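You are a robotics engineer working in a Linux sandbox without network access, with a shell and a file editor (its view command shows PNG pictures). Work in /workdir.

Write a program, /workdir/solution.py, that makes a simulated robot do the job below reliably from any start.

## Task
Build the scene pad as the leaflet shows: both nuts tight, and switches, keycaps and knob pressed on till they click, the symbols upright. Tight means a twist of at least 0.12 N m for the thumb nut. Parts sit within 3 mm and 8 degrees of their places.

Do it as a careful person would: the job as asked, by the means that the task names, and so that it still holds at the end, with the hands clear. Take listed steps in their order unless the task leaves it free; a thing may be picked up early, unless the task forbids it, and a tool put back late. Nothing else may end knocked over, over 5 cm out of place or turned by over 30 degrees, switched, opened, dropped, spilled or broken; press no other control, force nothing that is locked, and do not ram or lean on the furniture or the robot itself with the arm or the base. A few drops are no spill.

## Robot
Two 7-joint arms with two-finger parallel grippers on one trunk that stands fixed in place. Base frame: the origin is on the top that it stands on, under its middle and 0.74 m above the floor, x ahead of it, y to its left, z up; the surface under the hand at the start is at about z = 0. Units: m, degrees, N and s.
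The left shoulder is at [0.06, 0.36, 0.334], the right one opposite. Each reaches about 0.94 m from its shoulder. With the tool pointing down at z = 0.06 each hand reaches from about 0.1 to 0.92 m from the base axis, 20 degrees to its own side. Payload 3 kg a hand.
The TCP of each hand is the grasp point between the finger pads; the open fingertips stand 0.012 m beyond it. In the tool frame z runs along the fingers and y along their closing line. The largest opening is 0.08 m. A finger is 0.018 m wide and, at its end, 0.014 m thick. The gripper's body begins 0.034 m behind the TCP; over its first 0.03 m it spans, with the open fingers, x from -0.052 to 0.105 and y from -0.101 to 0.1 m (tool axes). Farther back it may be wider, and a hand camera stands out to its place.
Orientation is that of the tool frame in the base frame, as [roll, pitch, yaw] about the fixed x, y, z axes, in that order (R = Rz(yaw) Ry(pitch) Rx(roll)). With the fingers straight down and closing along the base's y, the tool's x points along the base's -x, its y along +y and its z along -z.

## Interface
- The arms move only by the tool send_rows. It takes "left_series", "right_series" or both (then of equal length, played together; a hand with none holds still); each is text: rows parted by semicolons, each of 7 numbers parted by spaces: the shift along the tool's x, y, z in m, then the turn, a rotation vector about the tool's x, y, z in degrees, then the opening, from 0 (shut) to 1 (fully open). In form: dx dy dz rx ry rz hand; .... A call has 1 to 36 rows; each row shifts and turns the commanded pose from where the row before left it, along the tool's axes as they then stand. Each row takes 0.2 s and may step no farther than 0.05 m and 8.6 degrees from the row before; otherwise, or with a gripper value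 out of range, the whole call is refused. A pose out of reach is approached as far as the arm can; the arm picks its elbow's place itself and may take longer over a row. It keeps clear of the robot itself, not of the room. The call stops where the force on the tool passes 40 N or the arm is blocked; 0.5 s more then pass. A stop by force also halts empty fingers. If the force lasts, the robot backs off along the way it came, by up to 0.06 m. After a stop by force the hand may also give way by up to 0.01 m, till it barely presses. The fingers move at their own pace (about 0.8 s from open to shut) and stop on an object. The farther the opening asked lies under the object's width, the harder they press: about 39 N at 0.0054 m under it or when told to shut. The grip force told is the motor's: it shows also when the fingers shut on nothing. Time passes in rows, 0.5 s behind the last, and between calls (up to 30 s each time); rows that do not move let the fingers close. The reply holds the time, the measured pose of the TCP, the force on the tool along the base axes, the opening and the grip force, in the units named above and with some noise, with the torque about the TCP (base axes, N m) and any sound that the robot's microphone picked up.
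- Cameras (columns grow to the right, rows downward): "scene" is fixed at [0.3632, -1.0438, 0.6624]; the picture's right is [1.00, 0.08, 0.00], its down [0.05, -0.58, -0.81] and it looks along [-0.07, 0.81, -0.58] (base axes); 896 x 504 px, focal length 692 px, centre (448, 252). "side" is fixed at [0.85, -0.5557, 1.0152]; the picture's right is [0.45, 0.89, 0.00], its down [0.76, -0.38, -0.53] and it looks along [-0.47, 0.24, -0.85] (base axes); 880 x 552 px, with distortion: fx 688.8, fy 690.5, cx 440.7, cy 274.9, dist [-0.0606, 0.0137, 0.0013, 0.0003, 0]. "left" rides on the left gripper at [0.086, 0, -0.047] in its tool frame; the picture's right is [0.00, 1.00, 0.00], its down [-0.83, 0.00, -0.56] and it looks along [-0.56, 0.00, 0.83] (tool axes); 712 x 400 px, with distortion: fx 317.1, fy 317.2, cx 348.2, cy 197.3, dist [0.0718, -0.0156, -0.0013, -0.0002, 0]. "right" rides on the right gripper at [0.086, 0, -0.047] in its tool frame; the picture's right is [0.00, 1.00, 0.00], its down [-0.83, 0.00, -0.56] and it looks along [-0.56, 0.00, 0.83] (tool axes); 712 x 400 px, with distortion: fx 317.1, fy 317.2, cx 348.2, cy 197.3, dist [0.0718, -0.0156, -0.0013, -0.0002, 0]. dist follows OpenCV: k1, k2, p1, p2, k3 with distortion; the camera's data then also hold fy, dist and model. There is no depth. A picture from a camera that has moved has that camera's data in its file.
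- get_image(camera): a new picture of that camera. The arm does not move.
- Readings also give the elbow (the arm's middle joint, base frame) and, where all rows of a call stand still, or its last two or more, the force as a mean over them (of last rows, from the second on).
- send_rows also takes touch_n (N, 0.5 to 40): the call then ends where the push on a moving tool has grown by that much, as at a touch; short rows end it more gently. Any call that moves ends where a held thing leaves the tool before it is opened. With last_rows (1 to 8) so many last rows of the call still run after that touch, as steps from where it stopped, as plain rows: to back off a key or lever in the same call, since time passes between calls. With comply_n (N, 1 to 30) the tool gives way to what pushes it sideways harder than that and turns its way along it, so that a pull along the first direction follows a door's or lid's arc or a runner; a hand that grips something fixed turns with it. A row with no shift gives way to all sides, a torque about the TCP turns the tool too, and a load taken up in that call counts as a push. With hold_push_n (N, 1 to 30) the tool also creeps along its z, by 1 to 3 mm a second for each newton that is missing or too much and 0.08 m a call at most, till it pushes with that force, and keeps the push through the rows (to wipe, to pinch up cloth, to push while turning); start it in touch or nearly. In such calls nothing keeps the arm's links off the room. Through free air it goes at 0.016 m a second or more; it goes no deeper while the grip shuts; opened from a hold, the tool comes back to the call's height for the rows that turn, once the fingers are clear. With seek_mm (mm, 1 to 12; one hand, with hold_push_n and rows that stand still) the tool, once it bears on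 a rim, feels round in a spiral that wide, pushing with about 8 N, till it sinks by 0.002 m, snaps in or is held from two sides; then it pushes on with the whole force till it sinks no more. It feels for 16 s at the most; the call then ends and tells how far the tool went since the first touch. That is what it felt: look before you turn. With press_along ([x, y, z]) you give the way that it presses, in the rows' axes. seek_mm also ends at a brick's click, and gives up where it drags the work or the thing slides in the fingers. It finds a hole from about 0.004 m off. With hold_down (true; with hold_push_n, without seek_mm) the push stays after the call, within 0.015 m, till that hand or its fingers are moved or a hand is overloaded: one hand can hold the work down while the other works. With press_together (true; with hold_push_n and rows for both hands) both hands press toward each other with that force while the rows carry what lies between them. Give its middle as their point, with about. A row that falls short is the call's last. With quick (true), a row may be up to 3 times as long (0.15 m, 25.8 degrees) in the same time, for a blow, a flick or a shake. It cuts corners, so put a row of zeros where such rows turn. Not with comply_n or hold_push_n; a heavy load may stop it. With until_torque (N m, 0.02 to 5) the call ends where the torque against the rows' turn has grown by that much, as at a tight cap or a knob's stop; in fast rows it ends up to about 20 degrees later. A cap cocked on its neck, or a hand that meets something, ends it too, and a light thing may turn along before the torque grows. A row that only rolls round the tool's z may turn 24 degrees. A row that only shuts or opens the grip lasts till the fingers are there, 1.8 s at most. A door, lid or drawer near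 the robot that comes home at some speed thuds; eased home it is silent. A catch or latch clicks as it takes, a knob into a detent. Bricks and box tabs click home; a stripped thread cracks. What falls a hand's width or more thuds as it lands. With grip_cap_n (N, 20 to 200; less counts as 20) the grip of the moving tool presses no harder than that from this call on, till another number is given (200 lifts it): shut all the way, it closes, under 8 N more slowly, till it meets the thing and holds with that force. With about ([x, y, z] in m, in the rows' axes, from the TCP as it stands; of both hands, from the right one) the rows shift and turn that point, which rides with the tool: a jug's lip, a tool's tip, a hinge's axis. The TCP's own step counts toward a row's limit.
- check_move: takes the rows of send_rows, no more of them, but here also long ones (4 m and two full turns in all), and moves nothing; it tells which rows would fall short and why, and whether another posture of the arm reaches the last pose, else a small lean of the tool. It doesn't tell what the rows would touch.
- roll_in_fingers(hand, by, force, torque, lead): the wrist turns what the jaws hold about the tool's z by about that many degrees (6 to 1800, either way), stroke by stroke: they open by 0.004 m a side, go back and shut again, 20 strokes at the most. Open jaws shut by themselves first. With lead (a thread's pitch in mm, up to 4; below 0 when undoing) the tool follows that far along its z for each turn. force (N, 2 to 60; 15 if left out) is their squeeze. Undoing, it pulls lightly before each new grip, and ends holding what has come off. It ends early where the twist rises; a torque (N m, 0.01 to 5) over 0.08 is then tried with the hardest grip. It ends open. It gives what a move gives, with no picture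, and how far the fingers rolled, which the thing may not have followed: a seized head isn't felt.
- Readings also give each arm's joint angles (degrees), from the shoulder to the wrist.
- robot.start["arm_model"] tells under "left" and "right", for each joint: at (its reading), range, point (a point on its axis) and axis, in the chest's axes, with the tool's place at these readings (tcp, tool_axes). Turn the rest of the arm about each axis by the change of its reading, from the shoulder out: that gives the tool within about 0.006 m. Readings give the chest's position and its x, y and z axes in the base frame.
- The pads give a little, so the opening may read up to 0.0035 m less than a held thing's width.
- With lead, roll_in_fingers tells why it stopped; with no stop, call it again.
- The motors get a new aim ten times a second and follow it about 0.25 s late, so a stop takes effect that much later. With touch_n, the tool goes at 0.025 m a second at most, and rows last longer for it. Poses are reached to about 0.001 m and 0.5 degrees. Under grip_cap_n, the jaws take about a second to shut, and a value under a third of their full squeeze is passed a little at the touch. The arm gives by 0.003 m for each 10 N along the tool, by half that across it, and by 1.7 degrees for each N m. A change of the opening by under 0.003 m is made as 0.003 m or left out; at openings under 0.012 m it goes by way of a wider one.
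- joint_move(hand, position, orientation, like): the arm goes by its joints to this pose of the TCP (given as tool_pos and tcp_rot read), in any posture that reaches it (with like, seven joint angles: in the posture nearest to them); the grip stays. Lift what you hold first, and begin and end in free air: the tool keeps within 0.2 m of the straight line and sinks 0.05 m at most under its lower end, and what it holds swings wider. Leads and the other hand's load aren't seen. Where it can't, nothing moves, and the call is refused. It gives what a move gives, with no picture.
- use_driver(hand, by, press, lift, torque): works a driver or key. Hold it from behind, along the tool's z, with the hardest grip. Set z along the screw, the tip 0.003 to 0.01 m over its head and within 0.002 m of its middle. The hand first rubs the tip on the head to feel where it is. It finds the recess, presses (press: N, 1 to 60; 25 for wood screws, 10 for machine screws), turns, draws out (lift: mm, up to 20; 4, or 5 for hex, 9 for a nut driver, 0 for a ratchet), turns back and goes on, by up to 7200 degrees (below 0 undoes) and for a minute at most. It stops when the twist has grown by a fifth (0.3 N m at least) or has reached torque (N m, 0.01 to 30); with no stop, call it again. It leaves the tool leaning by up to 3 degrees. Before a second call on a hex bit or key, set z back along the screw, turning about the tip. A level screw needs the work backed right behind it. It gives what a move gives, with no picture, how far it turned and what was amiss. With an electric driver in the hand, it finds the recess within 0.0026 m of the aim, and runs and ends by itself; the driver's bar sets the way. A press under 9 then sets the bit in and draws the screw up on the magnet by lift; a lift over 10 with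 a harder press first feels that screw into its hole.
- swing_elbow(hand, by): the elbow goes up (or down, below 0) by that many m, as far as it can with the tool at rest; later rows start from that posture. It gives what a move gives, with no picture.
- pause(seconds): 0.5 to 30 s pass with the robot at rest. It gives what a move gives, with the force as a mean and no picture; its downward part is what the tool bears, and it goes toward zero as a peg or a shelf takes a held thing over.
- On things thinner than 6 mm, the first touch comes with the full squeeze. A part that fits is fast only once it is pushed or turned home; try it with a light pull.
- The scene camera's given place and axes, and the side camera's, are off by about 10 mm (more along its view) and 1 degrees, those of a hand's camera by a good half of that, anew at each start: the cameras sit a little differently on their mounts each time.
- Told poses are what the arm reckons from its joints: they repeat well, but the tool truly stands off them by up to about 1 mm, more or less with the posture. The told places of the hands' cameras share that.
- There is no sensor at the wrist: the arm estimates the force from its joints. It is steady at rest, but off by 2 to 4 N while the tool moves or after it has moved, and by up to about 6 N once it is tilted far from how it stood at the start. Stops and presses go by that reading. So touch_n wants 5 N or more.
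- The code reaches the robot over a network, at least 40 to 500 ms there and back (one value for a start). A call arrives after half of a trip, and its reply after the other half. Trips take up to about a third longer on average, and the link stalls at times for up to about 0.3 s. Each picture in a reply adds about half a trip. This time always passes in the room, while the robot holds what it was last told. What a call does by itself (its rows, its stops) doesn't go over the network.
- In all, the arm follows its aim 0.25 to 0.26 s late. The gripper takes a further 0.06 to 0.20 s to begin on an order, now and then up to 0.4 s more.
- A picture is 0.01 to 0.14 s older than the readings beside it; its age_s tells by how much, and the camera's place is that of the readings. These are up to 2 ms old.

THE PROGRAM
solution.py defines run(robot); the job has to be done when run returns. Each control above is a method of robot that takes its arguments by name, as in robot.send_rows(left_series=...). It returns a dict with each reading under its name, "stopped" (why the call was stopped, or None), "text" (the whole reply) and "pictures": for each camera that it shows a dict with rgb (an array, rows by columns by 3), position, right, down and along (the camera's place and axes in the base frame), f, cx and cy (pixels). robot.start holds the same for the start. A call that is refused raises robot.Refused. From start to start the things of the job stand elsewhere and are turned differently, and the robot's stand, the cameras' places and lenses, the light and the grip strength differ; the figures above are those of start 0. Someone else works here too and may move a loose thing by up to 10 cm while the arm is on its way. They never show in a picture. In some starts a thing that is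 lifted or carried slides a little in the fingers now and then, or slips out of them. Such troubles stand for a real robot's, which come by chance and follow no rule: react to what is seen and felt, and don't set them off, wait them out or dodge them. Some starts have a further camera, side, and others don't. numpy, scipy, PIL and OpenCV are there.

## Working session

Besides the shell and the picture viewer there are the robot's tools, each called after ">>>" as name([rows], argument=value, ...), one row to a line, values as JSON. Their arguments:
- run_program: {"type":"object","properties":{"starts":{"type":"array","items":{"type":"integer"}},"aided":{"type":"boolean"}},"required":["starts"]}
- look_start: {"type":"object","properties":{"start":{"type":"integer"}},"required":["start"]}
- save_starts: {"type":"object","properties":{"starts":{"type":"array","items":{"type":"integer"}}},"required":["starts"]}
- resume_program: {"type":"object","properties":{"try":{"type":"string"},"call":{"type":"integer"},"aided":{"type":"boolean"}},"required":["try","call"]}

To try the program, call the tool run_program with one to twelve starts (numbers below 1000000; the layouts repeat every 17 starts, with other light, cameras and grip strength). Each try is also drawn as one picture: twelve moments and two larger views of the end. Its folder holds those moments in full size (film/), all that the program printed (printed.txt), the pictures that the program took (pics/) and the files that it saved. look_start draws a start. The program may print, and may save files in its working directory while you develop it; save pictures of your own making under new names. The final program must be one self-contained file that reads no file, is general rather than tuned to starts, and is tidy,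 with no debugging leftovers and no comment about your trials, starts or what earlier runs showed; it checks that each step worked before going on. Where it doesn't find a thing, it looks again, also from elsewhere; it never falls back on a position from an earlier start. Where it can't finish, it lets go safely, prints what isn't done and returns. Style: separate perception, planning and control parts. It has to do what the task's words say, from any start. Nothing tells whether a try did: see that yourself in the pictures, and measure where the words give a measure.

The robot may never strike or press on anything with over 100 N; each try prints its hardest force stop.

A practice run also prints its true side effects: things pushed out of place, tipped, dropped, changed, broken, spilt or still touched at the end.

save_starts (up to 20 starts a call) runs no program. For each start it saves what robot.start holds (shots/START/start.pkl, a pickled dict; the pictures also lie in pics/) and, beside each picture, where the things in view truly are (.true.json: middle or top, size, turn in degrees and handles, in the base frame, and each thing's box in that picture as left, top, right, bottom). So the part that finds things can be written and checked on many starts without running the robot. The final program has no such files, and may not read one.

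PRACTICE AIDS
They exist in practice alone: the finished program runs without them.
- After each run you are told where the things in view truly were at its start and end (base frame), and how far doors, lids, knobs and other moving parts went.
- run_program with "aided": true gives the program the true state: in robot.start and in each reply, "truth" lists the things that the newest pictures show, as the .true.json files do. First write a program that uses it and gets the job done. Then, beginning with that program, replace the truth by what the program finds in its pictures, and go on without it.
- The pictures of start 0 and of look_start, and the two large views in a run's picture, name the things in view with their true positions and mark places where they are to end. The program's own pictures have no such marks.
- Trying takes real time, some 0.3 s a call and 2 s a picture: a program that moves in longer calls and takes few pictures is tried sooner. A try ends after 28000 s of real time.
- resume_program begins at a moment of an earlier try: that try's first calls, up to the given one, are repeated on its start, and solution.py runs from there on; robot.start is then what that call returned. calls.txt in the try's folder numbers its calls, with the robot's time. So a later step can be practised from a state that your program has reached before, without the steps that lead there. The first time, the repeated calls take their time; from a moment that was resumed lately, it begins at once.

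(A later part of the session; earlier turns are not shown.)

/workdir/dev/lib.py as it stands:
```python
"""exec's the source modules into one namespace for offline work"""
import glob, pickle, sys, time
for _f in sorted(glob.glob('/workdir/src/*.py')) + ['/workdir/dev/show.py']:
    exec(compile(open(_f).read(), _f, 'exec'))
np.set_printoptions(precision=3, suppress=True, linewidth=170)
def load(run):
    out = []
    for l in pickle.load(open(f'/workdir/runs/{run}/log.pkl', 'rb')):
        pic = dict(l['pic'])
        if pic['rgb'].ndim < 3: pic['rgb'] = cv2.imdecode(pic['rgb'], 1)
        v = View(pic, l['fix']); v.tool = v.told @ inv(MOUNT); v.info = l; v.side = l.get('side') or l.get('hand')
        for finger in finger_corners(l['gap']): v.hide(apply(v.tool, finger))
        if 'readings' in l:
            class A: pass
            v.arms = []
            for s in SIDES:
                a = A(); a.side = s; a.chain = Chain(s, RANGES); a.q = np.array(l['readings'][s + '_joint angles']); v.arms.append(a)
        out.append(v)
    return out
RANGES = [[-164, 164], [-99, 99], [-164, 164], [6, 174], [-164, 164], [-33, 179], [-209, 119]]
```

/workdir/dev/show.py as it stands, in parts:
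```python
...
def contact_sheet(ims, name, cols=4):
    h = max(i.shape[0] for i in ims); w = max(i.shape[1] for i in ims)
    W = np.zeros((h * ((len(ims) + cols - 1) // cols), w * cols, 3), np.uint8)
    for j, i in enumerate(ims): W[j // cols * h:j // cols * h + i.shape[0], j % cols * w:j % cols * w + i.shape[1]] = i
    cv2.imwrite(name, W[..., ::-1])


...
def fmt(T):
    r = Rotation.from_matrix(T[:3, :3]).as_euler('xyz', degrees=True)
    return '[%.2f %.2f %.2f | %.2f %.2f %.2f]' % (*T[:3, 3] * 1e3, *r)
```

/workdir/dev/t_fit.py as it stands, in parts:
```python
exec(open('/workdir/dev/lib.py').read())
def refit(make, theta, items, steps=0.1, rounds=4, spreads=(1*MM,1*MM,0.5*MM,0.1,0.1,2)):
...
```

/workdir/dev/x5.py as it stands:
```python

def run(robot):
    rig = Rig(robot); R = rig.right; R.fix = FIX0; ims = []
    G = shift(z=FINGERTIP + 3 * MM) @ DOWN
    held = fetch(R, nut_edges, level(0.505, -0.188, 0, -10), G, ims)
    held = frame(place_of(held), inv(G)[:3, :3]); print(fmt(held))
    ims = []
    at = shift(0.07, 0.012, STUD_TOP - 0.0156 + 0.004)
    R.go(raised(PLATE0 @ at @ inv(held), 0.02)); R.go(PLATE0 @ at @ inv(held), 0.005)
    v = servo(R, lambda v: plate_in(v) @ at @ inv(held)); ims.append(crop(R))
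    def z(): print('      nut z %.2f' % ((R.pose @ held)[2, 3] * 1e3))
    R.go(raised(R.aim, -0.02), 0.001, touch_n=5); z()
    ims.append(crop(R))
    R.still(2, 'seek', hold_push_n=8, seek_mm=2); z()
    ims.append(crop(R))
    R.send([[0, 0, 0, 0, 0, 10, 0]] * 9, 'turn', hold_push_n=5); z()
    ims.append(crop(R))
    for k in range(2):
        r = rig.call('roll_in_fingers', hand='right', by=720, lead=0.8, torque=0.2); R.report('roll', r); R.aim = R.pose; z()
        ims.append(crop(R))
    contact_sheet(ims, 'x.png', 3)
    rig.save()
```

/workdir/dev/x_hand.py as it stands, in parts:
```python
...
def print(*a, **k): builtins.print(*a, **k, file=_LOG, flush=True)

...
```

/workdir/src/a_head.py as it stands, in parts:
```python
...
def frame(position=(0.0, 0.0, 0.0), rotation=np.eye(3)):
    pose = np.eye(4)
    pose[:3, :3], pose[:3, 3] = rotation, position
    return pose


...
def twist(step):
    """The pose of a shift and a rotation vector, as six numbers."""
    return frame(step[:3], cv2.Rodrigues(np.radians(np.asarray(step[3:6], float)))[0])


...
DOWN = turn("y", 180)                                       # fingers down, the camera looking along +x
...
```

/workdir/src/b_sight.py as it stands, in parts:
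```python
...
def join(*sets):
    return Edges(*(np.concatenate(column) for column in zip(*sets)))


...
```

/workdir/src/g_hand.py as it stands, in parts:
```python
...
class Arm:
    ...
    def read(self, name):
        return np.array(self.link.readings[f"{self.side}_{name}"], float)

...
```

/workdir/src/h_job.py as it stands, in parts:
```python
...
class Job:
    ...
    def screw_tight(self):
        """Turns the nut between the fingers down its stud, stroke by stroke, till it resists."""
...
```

```bash
cd /workdir; cat > tmp/v.py <<'E'
exec(open('/workdir/dev/lib.py').read())
V=load(sys.argv[1]); ims=[]
for n in map(int,sys.argv[2:]):
    im=V[n].rgb.astype(np.uint8).copy(); cv2.putText(im,str(n),(5,20),0,0.7,(255,255,0),2); ims.append(im)
    T=V[n].info.get('truth')
contact_sheet(ims,'/workdir/tmp/v.png',2)
E
cp tmp/v.py dev/v.py; python dev/v.py 029_start2 18 19 20 21; python - <<'E'
exec(open('/workdir/dev/lib.py').read())
V=load('029_start2')
for n in (19,20,21,22):
    for t in V[n].info['truth'] or []:
        if 'board' in t['name']: print(n,{k:t[k] for k in t if k!='box'}, fmt(V[n].tool))
E
```

```text
19 {'name': 'scene pad board', 'centre': [0.165, 0.099, 0.108], 'size': [0.16, 0.058, 0.026], 'yaw': 126.0, 'tilt': 3, 'foot_top_z': [0.093, 0.123]} [141.99 128.48 113.49 | -179.72 2.37 35.57]
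20 {'name': 'scene pad board', 'centre': [0.273, -0.152, 0.097], 'size': [0.16, 0.058, 0.026], 'yaw': -90.0, 'tilt': 1, 'foot_top_z': [0.083, 0.111]} [275.74 -189.08 108.57 | 179.90 0.05 -179.77]
21 {'name': 'scene pad board', 'centre': [0.27, -0.151, 0.043], 'size': [0.16, 0.058, 0.026], 'yaw': -90.0, 'tilt': 2, 'foot_top_z': [0.029, 0.058]} [272.34 -188.05 54.51 | -179.66 -0.06 179.29]
22 {'name': 'scene pad board', 'centre': [0.272, -0.15, 0.041], 'size': [0.16, 0.058, 0.026], 'yaw': -87.0, 'tilt': 5, 'foot_top_z': [0.023, 0.058]} [275.41 -187.42 50.91 | 179.86 -1.06 179.30]
```

View /workdir/tmp/v.png

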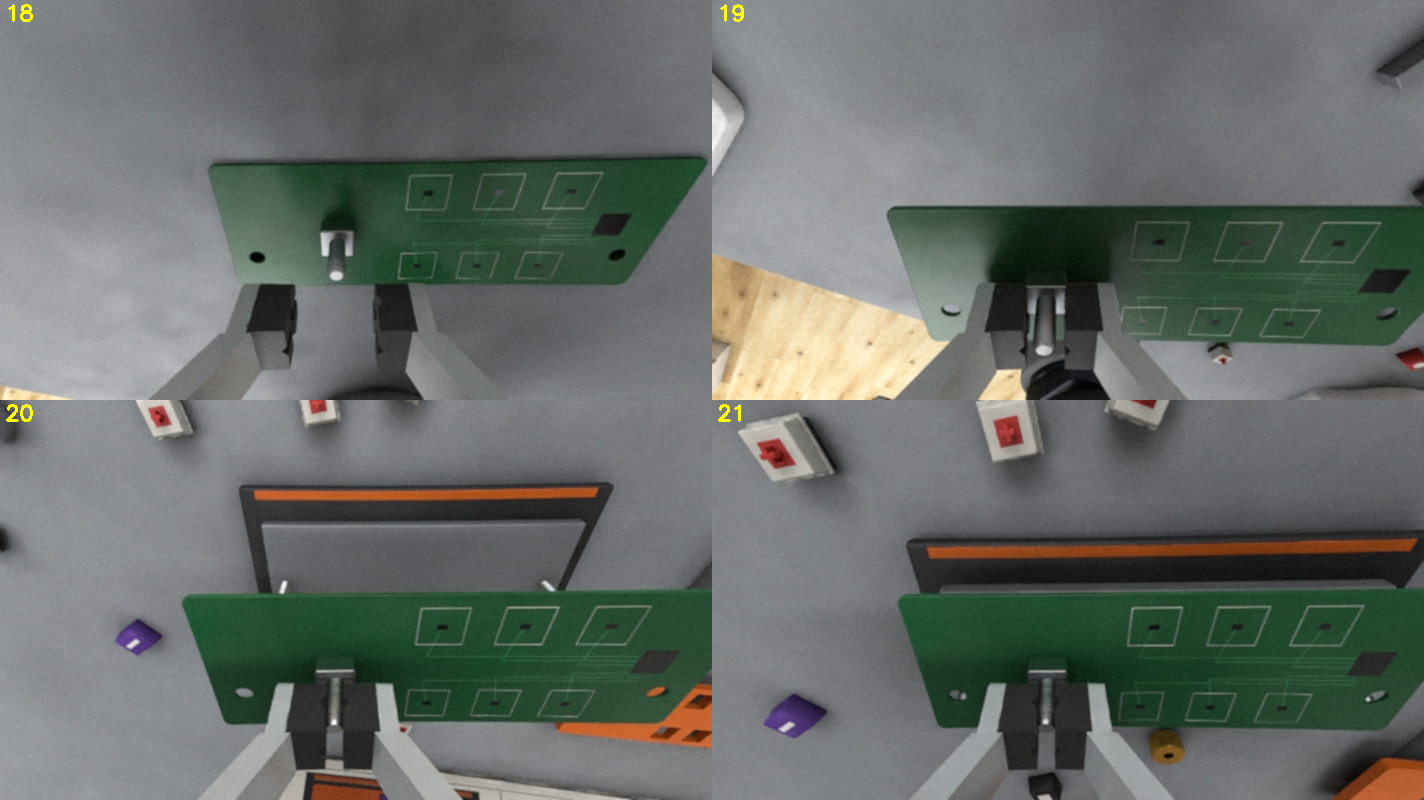

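```bash
cd /workdir; cat > dev/cl.sh <<'E'
#!/bin/bash
# cl.sh RUN : the log with shortened lines
grep -v "picture [0-9]*$" /workdir/runs/$1/log.txt | sed -E 's/ dq \[[^]]*\]//; s/stopped in row/STOP/; s/ \((left|right) hand\): the force on the tool changed by as much as was asked//; s/ -?0\.00 -?0\.00 / /g; s/\{.grip_cap_n.: 40\}/grip/; s/, / /g; s/  +/ /g' | cut -c1-${2:-200}
E
chmod +x dev/cl.sh; dev/cl.sh 029_start4 | grep -B14 -A6 -m1 "SETBACK"; echo; dev/cl.sh 029_start4 | grep -B12 -A3 "SETBACK" | sed -n 18,36p
```

```text
 #375 612.5 r 8 rows {'until_torque': 0.24} [287.7 -319.3 33.2] [180.0 0.2 60.0] q [6 18 14 155 148 -8 -8] F [-0.3 0.9 5.0] Mz -0.13 gap 16.9 
< roll (True 192.3998) 0.0s
 #376 613.5 r 1 rows grip [287.7 -319.3 33.2] [179.9 0.2 60.1] q [7 18 14 156 148 -8 -8] F [0.9 0.6 1.3] Mz -0.17 gap 22.9 
 #377 615.9 r 9 rows [286.6 -319.4 33.3] [-179.9 -0.1 -106.9] q [33 13 -1 167 102 0 -143] F [-2.4 2.2 2.6] Mz 0.00 gap 23.2 
< roll (True -192.9998) 0.0s
 #378 616.9 r 2 rows [286.6 -319.6 33.0] [-180.0 -0.2 -107.3] q [33 13 -1 167 102 0 -142] F [-1.7 2.5 2.7] Mz 0.03 gap 23.2 
 #379 618.2 r 1 rows grip [287.9 -319.5 32.9] [-180.0 -0.2 -107.8] q [33 13 -1 167 101 0 -141] F [-7.4 4.9 17.1] Mz -0.13 gap 16.9 
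 #380 620.5 r 8 rows {'until_torque': 0.24} [287.2 -319.9 33.0] [-179.9 0.3 132.8] q [13 15 17 164 112 -5 -36] F [2.6 -1.4 2.5] Mz -0.03 gap 16.6 STOP 6 (right hand): the torque grew by the amount ask
< roll (False 119.4008) 0.0s
 #381 621.5 r 1 rows grip [287.3 -319.8 33.0] [-179.9 0.3 133.4] q [13 15 17 164 112 -5 -37] F [0.9 0.8 1.9] Mz -0.01 gap 22.7 
 #382 623.1 r 5 rows [286.4 -318.4 33.1] [-179.9 -0.2 -107.0] q [37 13 -4 168 102 1 -142] F [2.0 7.4 5.1] Mz -0.21 gap 22.9 
< roll (True -119.6006) 0.0s
 #383 624.1 r 2 rows [287.7 -319.1 37.4] [-179.8 -0.4 -107.5] q [36 11 -3 169 97 0 -136] F [1.8 0.3 0.5] Mz -0.08 gap 22.7 
 #384 625.6 r 1 rows grip [287.7 -319.1 37.4] [-179.8 -0.4 -107.5] q [36 11 -3 169 97 0 -136] F [1.8 0.3 0.4] Mz -0.09 gap 0.0 
! SETBACK in screw_tight the nut isn't between the fingers
 #385 626.6 r 1 rows grip [287.7 -319.1 37.4] [-179.8 -0.4 -107.5] q [36 11 -3 169 97 0 -136] F [1.8 0.2 0.5] Mz -0.09 gap 23.0 
> recover () 
 #386 629.3 r 5 rows [287.9 -318.7 84.3] [-179.7 -0.4 -107.4] q [-46 16 70 160 133 -21 -184] F [0.7 0.6 0.1] Mz -0.06 gap 23.0 
> mount (right nut) 
> find (nut) 
> examine (nut [397.23 -169.89 0.00 | 0.00]) 

< outlook None 0.2s
< next_to_search [ 0.441 -0.617 0. ] 0.0s
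< outlook (right [-22.401 -12.377 -0.82 151.374 -0.268 41.002 67. ]) 0.1s
 #415 690.1 r joint [440.6 -523.7 217.5] [179.9 -0.1 90.2] q [-21 -12 -3 152 -1 41 67] F [1.4 0.6 1.1] Mz -0.04 gap 23.0 
< next_to_search [ 0.082 -0.62 0. ] 0.0s
< outlook (right [ -98.12 -28.76 0.338 166.022 0.24 42.738 -143.) 0.1s
 #417 696.2 r joint [15.0 -686.3 218.2] [179.9 -0.2 -135.0] q [-94 -29 -4 166 -3 43 -141] F [1.7 -0.2 0.4] Mz 0.06 gap 23.0 
< next_to_search [ 0.561 -0.576 0. ] 0.0s
< outlook (right [ -30.79 14.708 -1.013 117.026 0.345 48.269 -122.) 0.1s
 #419 700.0 r joint [560.0 -670.9 217.7] [-180.0 -0.1 -89.8] q [-34 15 2 117 -1 48 -122] F [2.1 0.4 2.2] Mz -0.10 gap 23.0 
< next_to_search [0.435 0.223 0. ] 0.0s
< outlook (right [ 50.559 29.232 -1.3 94.537 0.763 56.24 -86. ]) 0.1s
! SETBACK in find the right arm found no way
> recover () 
> mount (right nut) 
> find (nut) 
--
< outlook (right [ 23.126 6.523 5.671 157.488 -2.329 16.033 -104.) 0.2s
 #421 704.4 r joint [468.5 -511.6 164.0] [-174.5 -2.7 -92.0] q [-17 -3 -3 154 -2 23 -106] F [2.1 0.8 2.4] Mz 0.05 gap 23.0 
```

```bash
cd /workdir; dev/cl.sh 029_start8 | grep -B10 -A22 -m1 "SETBACK"; dev/cl.sh 029_start8 | grep -B14 -A3 "SETBACK.*pad" | head -20
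```

```text
 REFUSED joint_move it found no way there; nothing moved [ -81. 32. 103. 171. -66. 34. -140.]
 REFUSED joint_move it found no way there; nothing moved [ -82. 35. 100. 170. -53. 36. -132.]
 REFUSED joint_move it found no way there; nothing moved [ -81. 35. 103. 166. -61. 33. -143.]
 REFUSED joint_move it found no way there; nothing moved [ -75. 32. 102. 165. -61. 34. -138.]
 #108 208.6 l joint [358.7 158.4 139.6] [179.3 -7.7 -24.0] q [-79 33 99 162 -67 34 -124] F [0.6 -0.7 -0.5] Mz 0.00 gap 10.5 
 REFUSED joint_move it found no way there; nothing moved [ -81. 32. 103. 171. -66. 34. -140.]
 REFUSED joint_move it found no way there; nothing moved [ -81. 32. 103. 171. -66. 34. -140.]
 REFUSED joint_move it found no way there; nothing moved [ -84. 32. 102. 166. -62. 33. -123.]
 #109 211.1 l joint [357.7 124.3 169.4] [-178.9 -12.9 -45.2] q [-80 35 105 162 -67 33 -141] F [-0.6 0.9 2.7] Mz -0.18 gap 10.5 
 REFUSED joint_move it found no way there; nothing moved [ -81. 32. 103. 171. -66. 34. -140.]
! SETBACK in insert the left arm found no way
> recover () 
> put_aside () 
< aside (Plan(27 l [37.93 -0.29 14.89 | -179.98 -0.78 90.12]) Plan(43 l [37.93 -0.29 14.89 | -179.98 -0.78 90.12]) Plan(72 l [37.93 -0.29 14.89 | -179.98 -0.78 90.12]) ..4) 0.2s
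> set_down ([335.92 442.11 0.00 | 44.96]) 
 #110 214.2 l joint [402.4 107.2 110.8] [172.7 -4.4 9.3] q [-34 14 62 154 -39 14 -108] F [-0.7 0.2 -0.1] Mz -0.05 gap 10.5 
 #111 217.1 l joint [363.6 467.7 110.2] [179.7 -0.8 135.0] q [-18 -8 -1 170 -3 18 -62] F [1.0 0.2 2.1] Mz -0.11 gap 10.5 
 #112 219.0 l 5 rows [363.4 469.0 34.8] [179.8 -0.9 135.4] q [-18 12 -3 167 -7 1 -59] F [1.7 1.2 0.9] Mz 0.11 gap 10.5 
 #113 223.8 l 21 rows {'touch_n': 5.0} [363.4 469.2 16.9] [-179.9 -1.0 135.3] q [-17 17 -4 166 -7 -2 -59] F [0.4 0.9 0.0] Mz 0.00 gap 10.5 STOP 20
< touch True 0.0s
 #114 225.0 l 1 rows grip [363.3 469.2 16.8] [-179.9 -1.0 135.3] q [-17 17 -4 166 -7 -2 -59] F [0.0 1.0 0.9] Mz 0.03 gap 23.8 
 #115 227.0 l 6 rows [364.0 468.4 84.8] [-179.9 -1.0 135.3] q [-20 -1 -1 169 -4 12 -61] F [1.3 -1.2 -0.5] Mz 0.09 gap 23.8 
> mount (board) 
> find (board) 
> examine (board [336.22 442.05 2.12 | 0.20 0.12 45.11]) 
< outlook (left [-15.531 -19.043 0.686 165.71 -5.152 49.127 -11. ]) 0.1s
 #116 229.4 l joint [331.4 442.3 160.9] [179.8 -16.1 179.9] q [-16 -19 2 166 -5 49 -11] F [1.5 0.0 -0.1] Mz 0.03 gap 23.8 
 discover board 28 [336.87 441.73 1.71 | 4.61 -0.03 45.17] 0.89/130 from [332.77 439.24 8.00 | 48.00]
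< examine [336.87 441.73 1.71 | 4.61 -0.03 45.17] 0.4s
< find [336.87 441.73 1.71 | 4.61 -0.03 45.17] 0.4s
< to_seat (Plan(79 l [38.00 0.00 15.20 | 180.00 0.00 90.00]) Plan(110 l [38.00 -0.00 15.20 | -180.00 0.00 -90.00])) 0.1s
< aside (Plan(33 l [38.00 0.00 15.20 | 180.00 0.00 90.00]) Plan(51 l [38.00 0.00 15.20 | 180.00 0.00 90.00]) Plan(75 l [38.00 -0.00 15.20 | -180.00 0.00 -90.00]) ..8) 0.3s
< out_of_corner (Plan(33 l [38.00 0.00 15.20 | 180.00 0.00 90.00]) Plan(51 l [38.00 0.00 15.20 | 180.00 0.00 90.00]) Plan(75 l [38.00 -0.00 15.20 | -180.00 0.00 -90.00]) ..8) 0.4s
 fit locate plate_edges [45] [499.89 324.93 13.23 | 0.03 -0.03 -102.48] 0.98/130 moved [0.11 -0.19 0.11 | -0.07 0.18 -0.02]
 #191 365.8 r 16 rows {'touch_n': 5.0} [495.3 303.8 27.0] [-180.0 -0.2 -102.5] q [55 75 5 42 -5 63 -19] F [0.3 -0.6 0.6] Mz 0.06 gap 70.2 
< touch False 0.0s
 #192 367.7 r 1 rows grip [495.4 303.9 27.2] [-179.9 -0.2 -102.5] q [55 76 5 41 -5 64 -19] F [0.2 -0.6 1.0] Mz 0.05 gap 56.9 
 #193 369.5 r 4 rows [495.3 304.0 38.6] [-179.9 -0.2 -102.5] q [55 74 5 43 -5 64 -19] F [-0.8 -0.3 -0.9] Mz -0.26 gap 56.9 
 #194 371.6 r 6 rows [495.5 304.5 109.5] [-180.0 -0.2 -102.5] q [54 65 5 48 -5 67 -19] F [-1.1 0.8 -1.4] Mz -0.27 gap 56.9 
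 fit watch_hold plate_edges [46] [499.54 325.71 95.09 | -0.06 -0.09 -102.63] 0.91/75 moved [-0.43 -0.43 0.10 | -0.01 -0.04 -0.16] in hand [-21.96 0.25 14.43 | 179.87 -0.11 0.09]
> insert (plate [0.00 -0.00 15.60 | -0.00]) 
 #196 375.2 r joint [284.6 178.7 109.8] [-179.9 0.0 -135.2] q [67 25 0 120 0 35 23] F [-1.2 0.9 -1.0] Mz -0.17 gap 56.9 
 fit watch_hold plate_edges [47] [299.42 194.32 95.57 | 0.08 0.14 -135.30] 0.93/75 moved [0.06 0.04 0.03 | 0.10 -0.01 -0.02] in hand [-21.90 0.21 14.41 | 179.97 -0.10 0.11]
 fit track_pad covered_base_edges [47] [300.19 195.01 0.36 | 0.04 -0.00 -135.03] 1.00/27 moved [-0.39 -0.29 0.04 | 0.04 -0.00 0.09]
 fit track_pad covered_base_edges [47] [300.17 195.04 0.36 | 0.05 0.00 -135.01] 1.00/27 moved [-0.40 -0.33 0.05 | 0.05 0.00 0.11]
 fit track_pad covered_base_edges [47] [251.21 149.28 -0.01 | 172.99] 0.02/58 moved [0.00 -0.77 -0.01 | 0.10]
 fit track_pad covered_base_edges [47] [251.21 149.28 -0.01 | 172.99] 0.02/58 moved [0.00 -0.77 -0.01 | 0.10]
! SETBACK in insert the pad wasn't seen
> recover () 
> put_aside () 
< aside (Plan(59 r [21.87 0.24 14.44 | -179.97 -0.10 0.11])) 0.1s
--
 #212 404.0 r 15 rows {'touch_n': 5.0} [29.0 149.3 13.2] [-179.6 0.1 -45.2] q [29 59 59 126 -78 49 7] F [-0.8 2.8 -1.0] Mz -0.07 gap 69.8 
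```

```bash
cd /workdir; dev/cl.sh 029_start4 170 | awk '/mount \(left nut/{p=1} p' | grep -v "^< roll" | awk '/screw_tight/{c++} {print}' | grep -n "" | sed -n '1,400p' | grep -E "take|insert|screw|touch|until_torque|in hand|mount|set_down" | sed -E 's/\{.until_torque.: 0.24\}//; s/\[-?1[78][0-9.]+ [-0-9.]+ /[/' | cut -c1-170 | head -70
```

```text
1:> mount (left nut) 
25:> take (nut [192.47 -425.54 -0.32 | 1.19] Plan(111 l [6.90 3.99 15.98 | -180.00 -40.00 -150.00])) 
41: #129 223.2 l 18 rows {'touch_n': 5.0} [201.3 -422.4 15.3] [-156.6] q [64 77 19 48 26 58 77] F [-1.5 1.3 -1.0] Mz 0.13 gap 30.4 STOP 18
42:< touch True 0.0s
47: fit watch_hold nut_edges [32] [237.25 -405.87 69.40 | -0.03 0.03 -6.51] 0.25/24 moved [0.02 0.14 -0.01 | 0.01] in hand [-4.07 0.11 17.80 | -157.49 33.58 -143.19]
48:> set_down ([410.97 -230.11 0.00 | 89.94]) 
54: #139 244.2 l 20 rows {'touch_n': 5.0} [406.5 -223.6 16.4] [-60.4] q [59 51 -1 114 -4 -25 -177] F [-3.2 -1.4 4.6] Mz 0.12 gap 16.6 
55:< touch False 0.0s
67:> take (nut [409.98 -229.98 -0.51 | 19.89] Plan(9 l [0.00 -0.00 16.90 | 180.00 0.00 -60.00])) 
78: #151 262.2 l 21 rows {'touch_n': 5.0} [409.4 -230.8 12.6] [-39.9] q [58 51 1 91 -1 38 -160] F [-3.3 -0.4 2.2] Mz 0.11 gap 29.5 STOP 20
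79:< touch True 0.0s
84: fit watch_hold nut_edges [36] [410.10 -230.27 68.37 | -0.03 0.00 20.32] 0.73/22 moved [0.06 -0.33 -0.00 | -0.01 0.01 0.00] in hand [0.38 0.11 17.00 | -179.88 0.08 -60
85:> insert (left nut [-70.00 12.00 20.60 | 90.00]) 
87: fit watch_hold nut_edges [37] [287.87 -179.20 68.13 | -0.41 -0.09 0.09] 0.78/23 moved [0.13 -0.02 -0.01 | -0.03 -0.01 0.00] in hand [0.46 0.01 17.01 | -179.91 0.08 -6
91: fit watch_hold nut_edges [38] [287.62 -179.85 38.32 | -0.24 -0.05 0.14] 0.77/22 moved [-0.05 -0.04 0.01 | -0.02 -0.00 0.00] in hand [0.47 0.07 17.01 | -179.93 0.08 -6
93: #162 274.4 l 16 rows {'touch_n': 5.0} [287.4 -180.2 51.0] [-60.1] q [63 33 4 118 -4 29 -170] F [-3.4 0.1 0.3] Mz 0.01 gap 16.7 STOP 7
94:< touch True 0.0s
96: fit watch_hold nut_edges [39] [287.66 -179.94 38.95 | -0.26 -0.03 0.14] 0.74/23 moved [0.06 0.02 0.02 | -0.01 0.00 0.00] in hand [0.48 0.01 16.99 | -179.95 0.08 -60.2
102: #169 284.1 l 16 rows {'touch_n': 5.0} [287.5 -180.2 51.1] [-60.6] q [62 33 4 118 -5 29 -170] F [-2.1 0.9 0.3] Mz 0.11 gap 16.7 STOP 5
103:< touch True 0.0s
105: fit watch_hold nut_edges [40] [287.81 -179.98 37.39 | -0.31 -0.07 -0.35] 0.86/22 moved [-0.04 -0.06 0.02 | -0.02 0.01 0.00] in hand [0.51 0.07 16.97 | -179.97 0.07 -
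108: #173 288.9 l 16 rows {'touch_n': 5.0} [287.8 -181.0 51.3] [-60.6] q [62 33 5 118 -5 29 -170] F [-1.3 -0.2 1.4] Mz 0.09 gap 16.7 STOP 6
109:< touch True 0.0s
111: fit watch_hold nut_edges [41] [288.04 -180.09 37.74 | -0.32 -0.04 -0.36] 0.86/22 moved [0.02 -0.11 0.05 | -0.01 0.03 0.00] in hand [0.62 0.12 16.92 | -179.97 0.04 -6
116: fit watch_hold nut_edges [42] [287.15 -178.90 37.68 | -0.32 -0.01 -0.35] 0.73/22 moved [0.05 0.09 0.02 | -0.01 0.01 0.00] in hand [0.56 0.03 16.90 | -179.98 0.03 -60
121: #183 303.5 l 16 rows {'touch_n': 5.0} [286.9 -179.0 42.8] [-60.6] q [61 34 5 118 -6 28 -169] F [-2.8 -1.7 0.7] Mz 0.13 gap 16.6 STOP 14
122:< touch True 0.0s
123:> screw_tight () 
128: #188 312.1 l 8 rows  [287.4 -179.6 42.6] [-30.4] q [67 34 0 118 0 28 -144] F [-1.0 -1.1 -0.1] Mz -0.21 gap 16.7 
133: #193 321.0 l 8 rows  [287.5 -179.4 41.4] [-30.5] q [68 34 0 118 1 28 -144] F [-1.7 1.1 1.0] Mz -0.29 gap 16.7 
138: #198 329.9 l 8 rows  [287.6 -179.6 40.7] [-30.7] q [67 34 0 118 0 28 -144] F [-0.5 1.2 -0.7] Mz -0.12 gap 16.9 
143: #203 338.0 l 8 rows  [287.6 -179.7 40.0] [-30.5] q [68 34 -1 118 1 28 -144] F [-3.1 1.0 0.1] Mz -0.22 gap 16.9 
148: #208 345.9 l 8 rows  [287.5 -179.6 38.9] [-30.6] q [68 34 -1 118 1 27 -144] F [-3.2 -0.1 -1.6] Mz -0.05 gap 16.7 
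153: #213 353.9 l 8 rows  [287.8 -179.6 38.9] [-30.4] q [68 34 -1 118 1 28 -144] F [0.0 -1.7 1.3] Mz -0.13 gap 16.9 
158: #218 362.6 l 8 rows  [287.5 -179.4 37.4] [-30.4] q [67 35 0 118 0 27 -144] F [-1.7 0.5 2.0] Mz 0.04 gap 16.7 
163: #223 370.8 l 8 rows  [287.6 -179.6 36.7] [-30.2] q [68 35 -1 118 1 27 -144] F [-1.9 0.4 -0.7] Mz -0.16 gap 16.9 
168: #228 379.3 l 8 rows  [287.4 -179.4 36.0] [30.5] q [81 36 -13 118 16 28 -93] F [-3.7 1.0 1.1] Mz 0.03 gap 16.9 STOP 7 (left hand): the tor
173: #233 388.0 l 15 rows  [288.1 -179.3 39.0] [131.8] q [99 40 -30 116 37 33 -6] F [-3.3 -1.1 2.7] Mz -0.11 gap 16.6 
178: #238 394.8 l 8 rows  [287.2 -178.5 39.0] [-30.6] q [68 34 -1 118 2 27 -145] F [-5.5 1.4 1.7] Mz -0.24 gap 16.6 
183: #243 404.1 l 8 rows  [288.2 -179.0 38.2] [-30.9] q [68 34 -1 118 1 27 -145] F [-2.8 0.1 4.1] Mz -0.18 gap 16.7 
188: #248 411.8 l 8 rows  [287.2 -179.6 37.6] [70.2] q [89 37 -20 117 25 30 -60] F [-2.7 2.0 1.8] Mz -0.14 gap 16.9 STOP 5 (left hand): the t
193: #253 421.4 l 15 rows  [288.2 -179.6 37.9] [132.0] q [100 41 -32 116 38 34 -6] F [-2.2 0.7 1.1] Mz -0.10 gap 16.6 
198: #258 426.8 l 8 rows  [287.4 -179.1 38.4] [157.0] q [104 42 -36 116 43 36 16] F [-3.8 -0.1 -0.3] Mz -0.22 gap 16.6 STOP 2 (left hand): th
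203: #263 432.7 l 15 rows  [289.0 -179.6 38.7] [157.0] q [104 42 -36 115 43 36 16] F [-3.5 0.1 1.0] Mz -0.14 gap 16.6 STOP 3 (left hand): the
208: #268 441.7 l 15 rows  [288.0 -179.7 38.2] [131.9] q [100 41 -31 116 38 34 -6] F [-2.8 -0.5 2.5] Mz -0.02 gap 16.6 
213: #273 448.8 l 8 rows  [287.5 -179.3 38.1] [-30.0] q [68 34 -1 118 1 27 -144] F [-2.9 -0.6 2.6] Mz 0.23 gap 16.6 
218: #278 455.5 l 8 rows  [287.3 -179.4 37.1] [152.2] q [103 42 -35 116 42 35 12] F [-3.0 -1.5 -1.0] Mz -0.11 gap 16.7 STOP 2 (left hand): th
223: #283 462.7 l 15 rows  [287.5 -179.5 38.2] [150.6] q [102 42 -34 116 41 35 11] F [-2.7 0.6 1.5] Mz -0.18 gap 16.6 STOP 6 (left hand): the
228: #288 471.6 l 15 rows  [288.0 -179.1 38.1] [139.2] q [100 41 -32 116 39 34 1] F [-1.8 0.3 0.9] Mz -0.08 gap 16.6 STOP 12 (left hand): the
236:> mount (right nut) 
248:> take (nut [433.10 -506.10 -0.36 | 10.29] Plan(65 r [-0.00 0.00 16.90 | 180.00 0.00 120.00])) 
259: #304 496.6 r 22 rows {'touch_n': 5.0} [432.5 -506.0 12.4] [132.1] q [-21 22 0 153 2 5 25] F [1.4 0.7 2.5] Mz -0.13 gap 29.9 STOP 22
260:< touch True 0.0s
265: fit watch_hold nut_edges [47] [432.81 -505.95 68.39 | 0.03 0.02 12.20] 0.76/25 moved [-0.21 -0.27 0.07 | 0.01 -0.01 0.00] in hand [0.00 -0.31 16.73 | 180.00 0.04 119
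266:> insert (right nut [70.00 12.00 20.60 | 30.00]) 
271: fit watch_hold nut_edges [48] [288.90 -319.17 68.94 | -0.15 0.04 -59.76] 0.83/24 moved [0.03 0.07 0.04 | -0.02 0.01 -0.00] in hand [0.05 -0.26 16.68 | 179.98 0.02 11
275: fit watch_hold nut_edges [49] [287.78 -319.45 38.83 | -0.12 -0.03 -59.72] 0.79/24 moved [-0.13 0.12 0.11 | -0.03 -0.00 -0.00] in hand [0.22 -0.31 16.57 | 179.95 0.02
280: #320 518.7 r 16 rows {'touch_n': 5.0} [287.5 -319.2 41.9] [60.2] q [-16 15 45 168 96 -11 51] F [-0.4 1.1 3.7] Mz 0.03 gap 16.9 STOP 11
281:< touch True 0.0s
282:> screw_tight () 
287: #325 526.5 r 8 rows  [287.9 -318.9 41.0] [59.8] q [5 17 12 154 160 -10 -24] F [0.8 4.2 2.5] Mz 0.00 gap 16.7 
292: #330 536.6 r 8 rows  [287.6 -319.5 40.2] [59.9] q [4 17 15 155 152 -10 -14] F [0.3 0.9 2.3] Mz -0.07 gap 16.9 
297: #335 545.5 r 8 rows  [287.1 -319.2 39.4] [59.8] q [2 17 18 156 146 -10 -6] F [-2.9 2.3 2.6] Mz -0.08 gap 16.9 
302: #340 553.5 r 8 rows  [287.2 -319.2 39.1] [59.6] q [3 17 19 156 145 -10 -4] F [1.3 1.8 4.3] Mz 0.04 gap 16.7 
307: #345 562.4 r 8 rows  [287.6 -319.6 37.9] [59.9] q [4 17 17 156 145 -9 -4] F [0.7 1.6 2.9] Mz -0.11 gap 16.9 
312: #350 570.5 r 8 rows  [286.3 -319.6 37.9] [59.8] q [4 17 18 156 145 -9 -4] F [-1.7 0.0 6.3] Mz -0.10 gap 16.7 
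317: #355 578.7 r 8 rows  [287.9 -319.0 36.4] [60.0] q [5 18 16 156 148 -9 -8] F [2.4 -0.8 1.7] Mz -0.05 gap 16.9 
322: #360 588.0 r 8 rows  [287.7 -319.3 35.9] [59.9] q [6 18 14 155 150 -9 -11] F [1.0 -0.3 1.6] Mz -0.17 gap 16.9 
327: #365 596.1 r 8 rows  [286.5 -319.6 35.0] [59.7] q [7 18 13 155 151 -9 -12] F [-1.6 0.1 1.6] Mz -0.18 gap 16.7 
332: #370 604.0 r 8 rows  [287.1 -319.2 34.3] [59.8] q [8 18 11 154 156 -9 -18] F [-0.5 -0.7 4.8] Mz -0.15 gap 16.9 
```

```bash
cd /workdir; grep -l roll_in_fingers dev/*.py; grep -l roll_in_fingers runs/*/calls.txt; for f in $(grep -l "roll_in_fingers\|rolled" runs/*/printed.txt runs/*/log.txt 2>/dev/null); do echo $f; grep -i "rolled\|roll_in" $f | cut -c1-420 | head -8; done; dev/cl.sh 029_start4 170 | grep -A16 -m1 "screw_tight"
```

```text
dev/x5.py
runs/011_start0/calls.txt
runs/012_start0/calls.txt
runs/013_start0/calls.txt
runs/014_start0/calls.txt
runs/015_start0/calls.txt
runs/016_start0/calls.txt
runs/017_start0/calls.txt
runs/018_start0/calls.txt
runs/019_start0/calls.txt
runs/020_start0/calls.txt
runs/021_start0/calls.txt
runs/011_start0/log.txt
130.6 r roll [358.50 -234.50 51.10 | -179.80 0.10 -105.60] off [0.4, -0.4, 3.5] F [-0.2, 0.2, -0.7] Mz 0.22 gap 0.0 grip 0.1 fingers rolled: 60.0 / strokes: 1 / stopped: the grip shut on nothing
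133.1 r roll [358.50 -234.50 51.10 | -179.80 0.10 -105.60] off [-0.0, -0.0, 0.0] F [-0.4, 0.3, -0.5] Mz 0.23 gap 0.0 grip 0.1 fingers rolled: 0.0 / strokes: 0 / stopped: the jaws are shut, and hold nothing
runs/012_start0/log.txt
189.0 r roll [354.40 -236.60 39.90 | 179.70 -0.30 -135.30] off [-0.4, -0.5, 0.1] F [0.1, 0.5, 0.7] Mz 0.15 gap 28.1 grip 0.1 fingers rolled: 720.0 / strokes: 6
238.5 r roll [354.00 -236.80 38.90 | 180.00 -0.40 -135.80] off [0.4, 0.1, 1.0] F [0.1, 0.8, -0.6] Mz 0.09 gap 28.1 grip 0.1 fingers rolled: 720.0 / strokes: 6
runs/013_start0/log.txt
301.1 r roll [354.40 -235.50 38.40 | -179.50 -0.10 -135.60] off [-1.1, 0.6, 0.6] F [-0.5, 0.6, -0.2] Mz -0.01 gap 28.1 grip 0.1 fingers rolled: 720.0 / strokes: 7
fingers rolled: 720.0
367.5 r roll [354.00 -236.30 38.20 | -179.50 0.10 -135.50] off [0.8, -0.3, 0.2] F [-0.2, -0.1, -0.9] Mz 0.04 gap 28.1 grip 0.1 fingers rolled: 720.0 / strokes: 8
fingers rolled: 720.0
runs/016_start0/log.txt
311.8 r roll [353.60 -236.10 40.10 | -180.00 -1.10 -137.40] off [0.0, 0.5, 0.5] F [0.6, 1.1, -0.1] Mz 0.16 gap 27.4 grip 0.0 fingers rolled: 109.0 / strokes: 3 / stopped: the twist at the wrist rose to the torque asked for
324.3 r roll [353.60 -236.10 39.90 | 180.00 -1.10 -138.20] off [-0.0, -0.0, 0.2] F [0.5, 0.0, -1.0] Mz 0.09 gap 26.3 grip 0.1 fingers rolled: 1.0 / strokes: 2 / stopped: the twist at the wrist rose to the torque asked for
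353.7 r roll [353.40 -235.80 39.50 | -179.40 -0.70 162.60] off [-0.1, 0.4, 0.4] F [0.5, -0.5, -0.3] Mz 0.18 gap 26.6 grip 0.0 fingers rolled: 240.0 / strokes: 4
> screw_tight () 
 #184 304.5 l 1 rows grip [287.4 -179.3 42.8] [179.9 -0.1 -60.1] q [62 34 5 118 -6 28 -169] F [-2.8 -0.9 1.4] Mz 0.11 gap 22.7 
 #185 307.1 l 10 rows [287.9 -179.7 42.8] [-179.5 0.0 162.2] q [104 42 -35 116 42 35 22] F [-2.1 1.8 1.6] Mz -0.11 gap 22.7 
< roll (True -222.3001) 0.0s
 #186 308.2 l 2 rows [287.6 -179.7 42.8] [-179.6 0.0 161.6] q [103 42 -35 116 42 35 21] F [-1.4 -0.3 1.6] Mz -0.10 gap 22.7 
 #187 309.4 l 1 rows grip [287.6 -179.8 43.0] [-179.6 0.0 161.6] q [104 42 -35 116 42 35 21] F [-1.8 -3.9 2.0] Mz -0.09 gap 16.7 
 #188 312.1 l 8 rows {'until_torque': 0.24} [287.4 -179.6 42.6] [179.9 0.0 -30.4] q [67 34 0 118 0 28 -144] F [-1.0 -1.1 -0.1] Mz -0.21 gap 16.7 
< roll (True 191.9997) 0.0s
 #189 313.1 l 1 rows grip [287.3 -179.5 42.3] [179.9 0.0 -30.2] q [67 34 0 118 0 28 -144] F [-0.6 -1.1 0.0] Mz -0.14 gap 22.9 
 #190 315.3 l 8 rows [287.5 -179.8 42.2] [-179.7 0.0 162.1] q [103 42 -35 116 41 35 22] F [-1.3 -1.6 2.6] Mz -0.15 gap 22.9 
< roll (True -192.3000) 0.0s
 #191 316.4 l 2 rows [287.4 -179.7 42.1] [-179.8 0.0 161.6] q [103 42 -35 116 41 35 22] F [-1.1 -1.3 2.7] Mz -0.14 gap 22.9 
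 #192 317.6 l 1 rows grip [287.4 -179.7 42.1] [-179.7 -0.1 161.6] q [103 42 -35 116 41 35 22] F [-1.1 -1.5 2.6] Mz -0.12 gap 16.7 
 #193 321.0 l 8 rows {'until_torque': 0.24} [287.5 -179.4 41.4] [179.8 0.0 -30.5] q [68 34 0 118 1 28 -144] F [-1.7 1.1 1.0] Mz -0.29 gap 16.7 
< roll (True 192.1004) 0.0s
 #194 322.1 l 1 rows grip [287.4 -179.4 41.4] [179.8 0.0 -30.5] q [68 34 0 118 1 28 -144] F [-2.3 0.9 0.9] Mz -0.28 gap 22.9 
 #195 324.5 l 9 rows [286.9 -179.9 41.0] [-179.8 -0.1 162.1] q [103 42 -35 116 41 35 22] F [-0.6 0.9 1.1] Mz -0.12 gap 22.9 
```

```bash
cd /workdir; dev/cl.sh 026_start0 150 | grep -A40 -m1 "screw_tight" | grep -v "^< roll" | sed -E 's/q \[[^]]*\]//' | head -34; sed -n '186,192p' runs/029_start4/calls.txt | cut -c1-330; grep -n "roll_in" -B3 -A8 dev/x5.py | head -40
```

```text
> screw_tight () 
 #184 322.2 r 8 rows {'until_torque': 0.24} [257.8 -135.5 40.2] [180.0 0.3 -56.5]  F [1.1 -2.4 0.4] gap 16.9 
 #185 323.8 r 1 rows grip [257.8 -135.5 40.2] [-180.0 0.4 -56.0]  F [0.1 0.0 -0.5] gap 22.7 
 #186 326.1 r 8 rows [257.8 -135.0 40.1] [179.9 -0.3 136.1]  F [-0.1 1.0 0.1] gap 22.7 
 #187 327.3 r 2 rows [257.7 -135.0 40.0] [-180.0 -0.3 135.5]  F [-0.6 1.0 -0.3] gap 22.7 
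 #188 328.4 r 1 rows grip [258.0 -135.1 40.1] [-180.0 -0.3 135.5]  F [0.0 1.0 -0.1] gap 16.9 
 #189 331.5 r 8 rows {'until_torque': 0.24} [258.7 -133.7 39.8] [-179.8 0.4 -56.6]  F [-1.5 3.0 2.7] gap 16.9 
 #190 333.2 r 1 rows grip [258.7 -133.7 39.7] [-179.8 0.4 -56.6]  F [-0.5 -0.4 0.2] gap 22.0 
 #191 335.7 r 9 rows [258.3 -135.1 39.2] [-179.8 -0.3 136.1]  F [0.4 0.3 -0.5] gap 22.0 
 #192 336.9 r 2 rows [258.3 -135.2 39.1] [-179.8 -0.3 135.6]  F [0.4 -0.2 -0.1] gap 22.0 
 #193 338.0 r 1 rows grip [258.4 -135.1 39.1] [-179.8 -0.3 135.6]  F [1.4 0.7 0.2] gap 16.6 
 #194 340.3 r 8 rows {'until_torque': 0.24} [258.6 -134.9 38.7] [180.0 0.2 -56.6]  F [2.1 -0.6 0.5] gap 16.6 
 #195 341.4 r 1 rows grip [258.5 -134.9 38.7] [-180.0 0.2 -56.3]  F [0.1 0.0 0.3] gap 22.7 
 #196 344.0 r 9 rows [258.7 -135.5 38.8] [-179.8 -0.3 136.2]  F [0.4 0.4 -0.9] gap 22.7 
 #197 345.1 r 2 rows [258.3 -135.2 38.7] [-179.9 -0.3 135.7]  F [0.8 0.0 -0.9] gap 22.7 
 #198 346.2 r 1 rows grip [258.4 -135.1 38.7] [-179.9 -0.3 135.7]  F [0.4 0.5 -0.7] gap 16.9 
 #199 349.3 r 8 rows {'until_torque': 0.24} [258.7 -134.0 38.2] [-179.9 0.3 -56.7]  F [-1.3 3.0 3.4] gap 16.9 
 #200 350.9 r 1 rows grip [258.7 -134.1 38.2] [-179.9 0.3 -56.9]  F [0.4 0.2 0.2] gap 22.0 
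 #201 353.4 r 9 rows [257.9 -135.3 38.0] [-179.9 -0.2 136.7]  F [1.1 2.7 0.1] gap 22.0 
 #202 354.5 r 2 rows [258.4 -135.3 37.5] [-179.9 -0.2 135.7]  F [1.6 1.8 -0.1] gap 22.0 
 #203 355.6 r 1 rows grip [258.7 -135.0 37.4] [180.0 -0.2 135.7]  F [1.8 2.6 -0.4] gap 16.9 
 #204 356.9 r 8 rows {'until_torque': 0.24} [258.5 -135.2 37.3] [-179.9 -0.2 106.1]  F [0.0 0.8 -0.3] gap 16.9 STOP 3 (
 #205 358.2 r 1 rows grip [258.5 -135.2 37.3] [-179.9 -0.2 106.1]  F [-0.8 0.3 -0.3] gap 22.7 
 #206 359.3 r 2 rows [258.4 -135.1 37.3] [179.9 -0.3 136.0]  F [-0.3 0.4 -0.7] gap 22.7 
 #207 360.4 r 2 rows [258.2 -135.3 39.5] [180.0 -0.3 135.6]  F [-0.2 1.3 -0.7] gap 22.7 
 #208 361.6 r 1 rows grip [258.3 -135.2 39.4] [180.0 -0.3 135.6]  F [0.1 1.5 -0.6] gap 16.9 
 #209 365.3 r 15 rows {'until_torque': 0.24} [258.3 -135.2 39.3] [-180.0 -0.3 90.8]  F [-0.3 1.0 -0.3] gap 16.6 
 #210 366.6 r 1 rows grip [258.3 -135.2 39.3] [-180.0 -0.3 90.8]  F [-0.3 0.6 -0.6] gap 22.7 
 #211 367.7 r 2 rows [257.9 -135.4 39.3] [179.8 -0.4 136.2]  F [-0.7 0.7 -0.4] gap 22.7 
186 308.2 s send_rows
187 309.4 s send_rows
188 312.1 s send_rows
189 313.1 s send_rows
190 315.3 s send_rows
191 316.4 s send_rows
192 317.6 s send_rows
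16-    R.send([[0, 0, 0, 0, 0, 10, 0]] * 9, 'turn', hold_push_n=5); z()
17-    ims.append(crop(R))
18-    for k in range(2):
19:        r = rig.call('roll_in_fingers', hand='right', by=720, lead=0.8, torque=0.2); R.report('roll', r); R.aim = R.pose; z()
20-        ims.append(crop(R))
21-    contact_sheet(ims, 'x.png', 3)
22-    rig.save()
```

```bash
cd /workdir; cat > tmp/a.py <<'E'
exec(open('/workdir/dev/lib.py').read())
class R:
    Refused=Exception
    def __init__(s):
        s.start=pickle.load(open('/workdir/shots/0/start.pkl','rb')); s.T=frame((0.3,0,0.04))@DOWN; s.start.update(s.rd())
    def rd(s): return {'time_s':0,'stopped':None,'text':'','right_tool_pos':s.T[:3,3],'right_tcp_rot':Rotation.from_matrix(s.T[:3,:3]).as_euler('xyz',degrees=True),'right_finger_gap':0.017,'right_joint angles':[60,30,0,120,0,30,-45]}
    def send_rows(s,right_series,**k):
        for r in right_series.split(';'): s.T=s.T@twist(np.array(r.split(),float))
        print(len(right_series.split(';')),k,fmt(s.T)); return s.rd()
j=Job(R()); j.arms.reverse(); j.room.free_roll=lambda a:(-96,96)
import io,contextlib
b=io.StringIO()
with contextlib.redirect_stdout(b):
    try: j.screw_tight()
    except Setback: pass
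print('\n'.join(b.getvalue().split('\n')[:16]))
E
python tmp/a.py; sed -n 1,30p runs/016_start0/log.txt | cut -c1-220
```

```text
1 {'grip_cap_n': 40} [300.00 0.00 40.00 | 180.00 0.00 180.00]
4 {} [300.00 0.00 40.00 | 180.00 0.00 -84.00]
2 {} [300.00 0.00 40.00 | 180.00 0.00 -84.00]
1 {'grip_cap_n': 40} [300.00 0.00 40.00 | 180.00 0.00 -84.00]
8 {'until_torque': 0.24} [300.00 0.00 39.58 | 180.00 0.00 84.00]
1 {'grip_cap_n': 40} [300.00 0.00 39.58 | 180.00 0.00 84.00]
8 {} [300.00 0.00 39.58 | 180.00 0.00 -84.00]
2 {} [300.00 0.00 39.58 | 180.00 0.00 -84.00]
1 {'grip_cap_n': 40} [300.00 0.00 39.58 | 180.00 0.00 -84.00]
8 {'until_torque': 0.24} [300.00 0.00 39.15 | 180.00 0.00 84.00]
1 {'grip_cap_n': 40} [300.00 0.00 39.15 | 180.00 0.00 84.00]
9 {} [300.00 0.00 39.15 | 180.00 0.00 -84.00]
2 {} [300.00 0.00 39.15 | 180.00 0.00 -84.00]
1 {'grip_cap_n': 40} [300.00 0.00 39.15 | 180.00 0.00 -84.00]
8 {'until_torque': 0.24} [300.00 0.00 38.73 | 180.00 0.00 84.00]
1 {'grip_cap_n': 40} [300.00 0.00 38.73 | 180.00 0.00 84.00]
296.3 r back [354.00 -235.80 40.70 | 179.60 -0.90 -84.20] off [-0.2, 0.1, -0.1] F [-0.7, 1.1, 0.5] Mz 0.06 gap 26.3 grip 0.0 
{'by': 360, 'force': 30, 'torque': 0.15}
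311.8 r roll [353.60 -236.10 40.10 | -180.00 -1.10 -137.40] off [0.0, 0.5, 0.5] F [0.6, 1.1, -0.1] Mz 0.16 gap 27.4 grip 0.0 fingers rolled: 109.0 / strokes: 3 / stopped: the twist at the wrist rose to the torque asked f
      truth [('switch plate', [0.296, -0.194, 0.018], -46.0, 0, {}), ('thumb nut', [0.354, -0.236, 0.026], 57.0, 0, {})]
{'by': 240, 'force': 60, 'torque': 0.15}
324.3 r roll [353.60 -236.10 39.90 | 180.00 -1.10 -138.20] off [-0.0, -0.0, 0.2] F [0.5, 0.0, -1.0] Mz 0.09 gap 26.3 grip 0.1 fingers rolled: 1.0 / strokes: 2 / stopped: the twist at the wrist rose to the torque asked fo
      truth [('switch plate', [0.296, -0.194, 0.018], -46.0, 0, {}), ('thumb nut', [0.354, -0.236, 0.026], 57.0, 0, {})]
{'by': 240, 'force': 60, 'torque': 0.3}
353.7 r roll [353.40 -235.80 39.50 | -179.40 -0.70 162.60] off [-0.1, 0.4, 0.4] F [0.5, -0.5, -0.3] Mz 0.18 gap 26.6 grip 0.0 fingers rolled: 240.0 / strokes: 4
      truth [('switch plate', [0.296, -0.193, 0.018], -46.0, 0, {}), ('thumb nut', [0.353, -0.236, 0.026], 38.0, 0, {})]
359.8 r grip [353.20 -235.50 39.60 | -179.80 0.50 26.10] off [-0.1, -0.3, -0.1] F [-0.2, 0.4, -0.3] Mz -0.03 gap 26.6 grip 0.1 
until 0.1 0.026
360.8 r turn [353.20 -235.50 39.60 | -179.80 0.50 26.10] off [-0.4, 0.0, -0.1] F [-0.3, 0.4, -0.1] Mz -0.02 gap 26.6 grip 0.1 right hand out of reach, approached as far as the arm can: row 1 (row 1: joint 7 at its end (1
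362.1 r grip [353.30 -235.60 39.60 | -179.80 0.50 25.60] off [-0.2, -0.0, -0.1] F [-0.5, -0.2, 0.7] Mz 0.04 gap 16.6 grip 39.3 
until 0.1 0
363.0 r turn [353.30 -235.60 39.60 | -179.90 0.50 25.60] off [-0.1, 0.2, -0.1] F [0.4, -0.6, 0.1] Mz -0.03 gap 16.6 grip 39.6 right hand out of reach, approached as far as the arm can: row 1 (row 1: joint 7 at its end (1
      truth [('switch plate', [0.296, -0.193, 0.018], -46.0, 0, {}), ('thumb nut', [0.353, -0.236, 0.026], 39.0, 0, {})]
364.4 r grip [353.30 -235.60 39.50 | -179.80 0.50 26.10] off [-0.1, 0.2, 0.0] F [-0.1, 0.0, -0.1] Mz 0.01 gap 26.6 grip 0.1 
370.4 r grip [353.10 -235.60 39.50 | -179.90 -0.10 169.80] off [-0.3, -0.2, 0.0] F [0.6, 0.4, -0.1] Mz 0.08 gap 26.6 grip 0.0 
until 0.15 0.026
375.6 r turn [352.90 -235.90 39.30 | -179.90 0.00 97.90] off [-0.1, 0.5, 0.2] F [-0.3, -0.5, -0.2] Mz 0.2 gap 26.6 grip 0.0 
376.7 r grip [352.90 -235.90 39.40 | -179.90 0.00 98.00] off [-0.1, 0.5, 0.1] F [0.3, -0.4, -0.2] Mz 0.08 gap 16.6 grip 38.4 
until 0.15 0
377.7 r turn [352.90 -235.90 39.40 | -179.90 0.10 96.60] off [0.4, 0.3, 0.1] F [0.0, 0.9, -0.9] Mz 0.02 gap 16.6 grip 39.0 stopped in row 2 (right hand): the torque grew by the amount asked; the commanded pose is now the
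      truth [('switch plate', [0.296, -0.193, 0.018], -46.0, 0, {}), ('thumb nut', [0.353, -0.236, 0.026], 38.0, 0, {})]
379.2 r grip [352.90 -235.90 39.30 | -179.90 0.10 97.20] off [0.0, 0.0, 0.1] F [-1.2, 0.6, -1.0] Mz 0.07 gap 25.6 grip 0.1 
383.2 r grip [352.90 -236.30 39.00 | -179.60 -0.30 25.20] off [-0.1, 0.4, 0.4] F [0.4, 1.0, 0.3] Mz 0.0 gap 25.6 grip 0.0 
until 0.2 0.026
384.2 r turn [352.90 -236.30 39.00 | -179.60 -0.30 25.20] off [0.4, 0.2, 0.4] F [0.4, 0.8, 0.4] Mz -0.01 gap 25.6 grip 0.0 right hand out of reach, approached as far as the arm can: row 1 (row 1: joint 7 at its end (1 is
385.3 r grip [353.00 -236.40 38.70 | -179.60 -0.30 25.20] off [0.5, 0.1, 0.7] F [-0.1, 1.5, -0.2] Mz -0.1 gap 16.6 grip 39.3 
```

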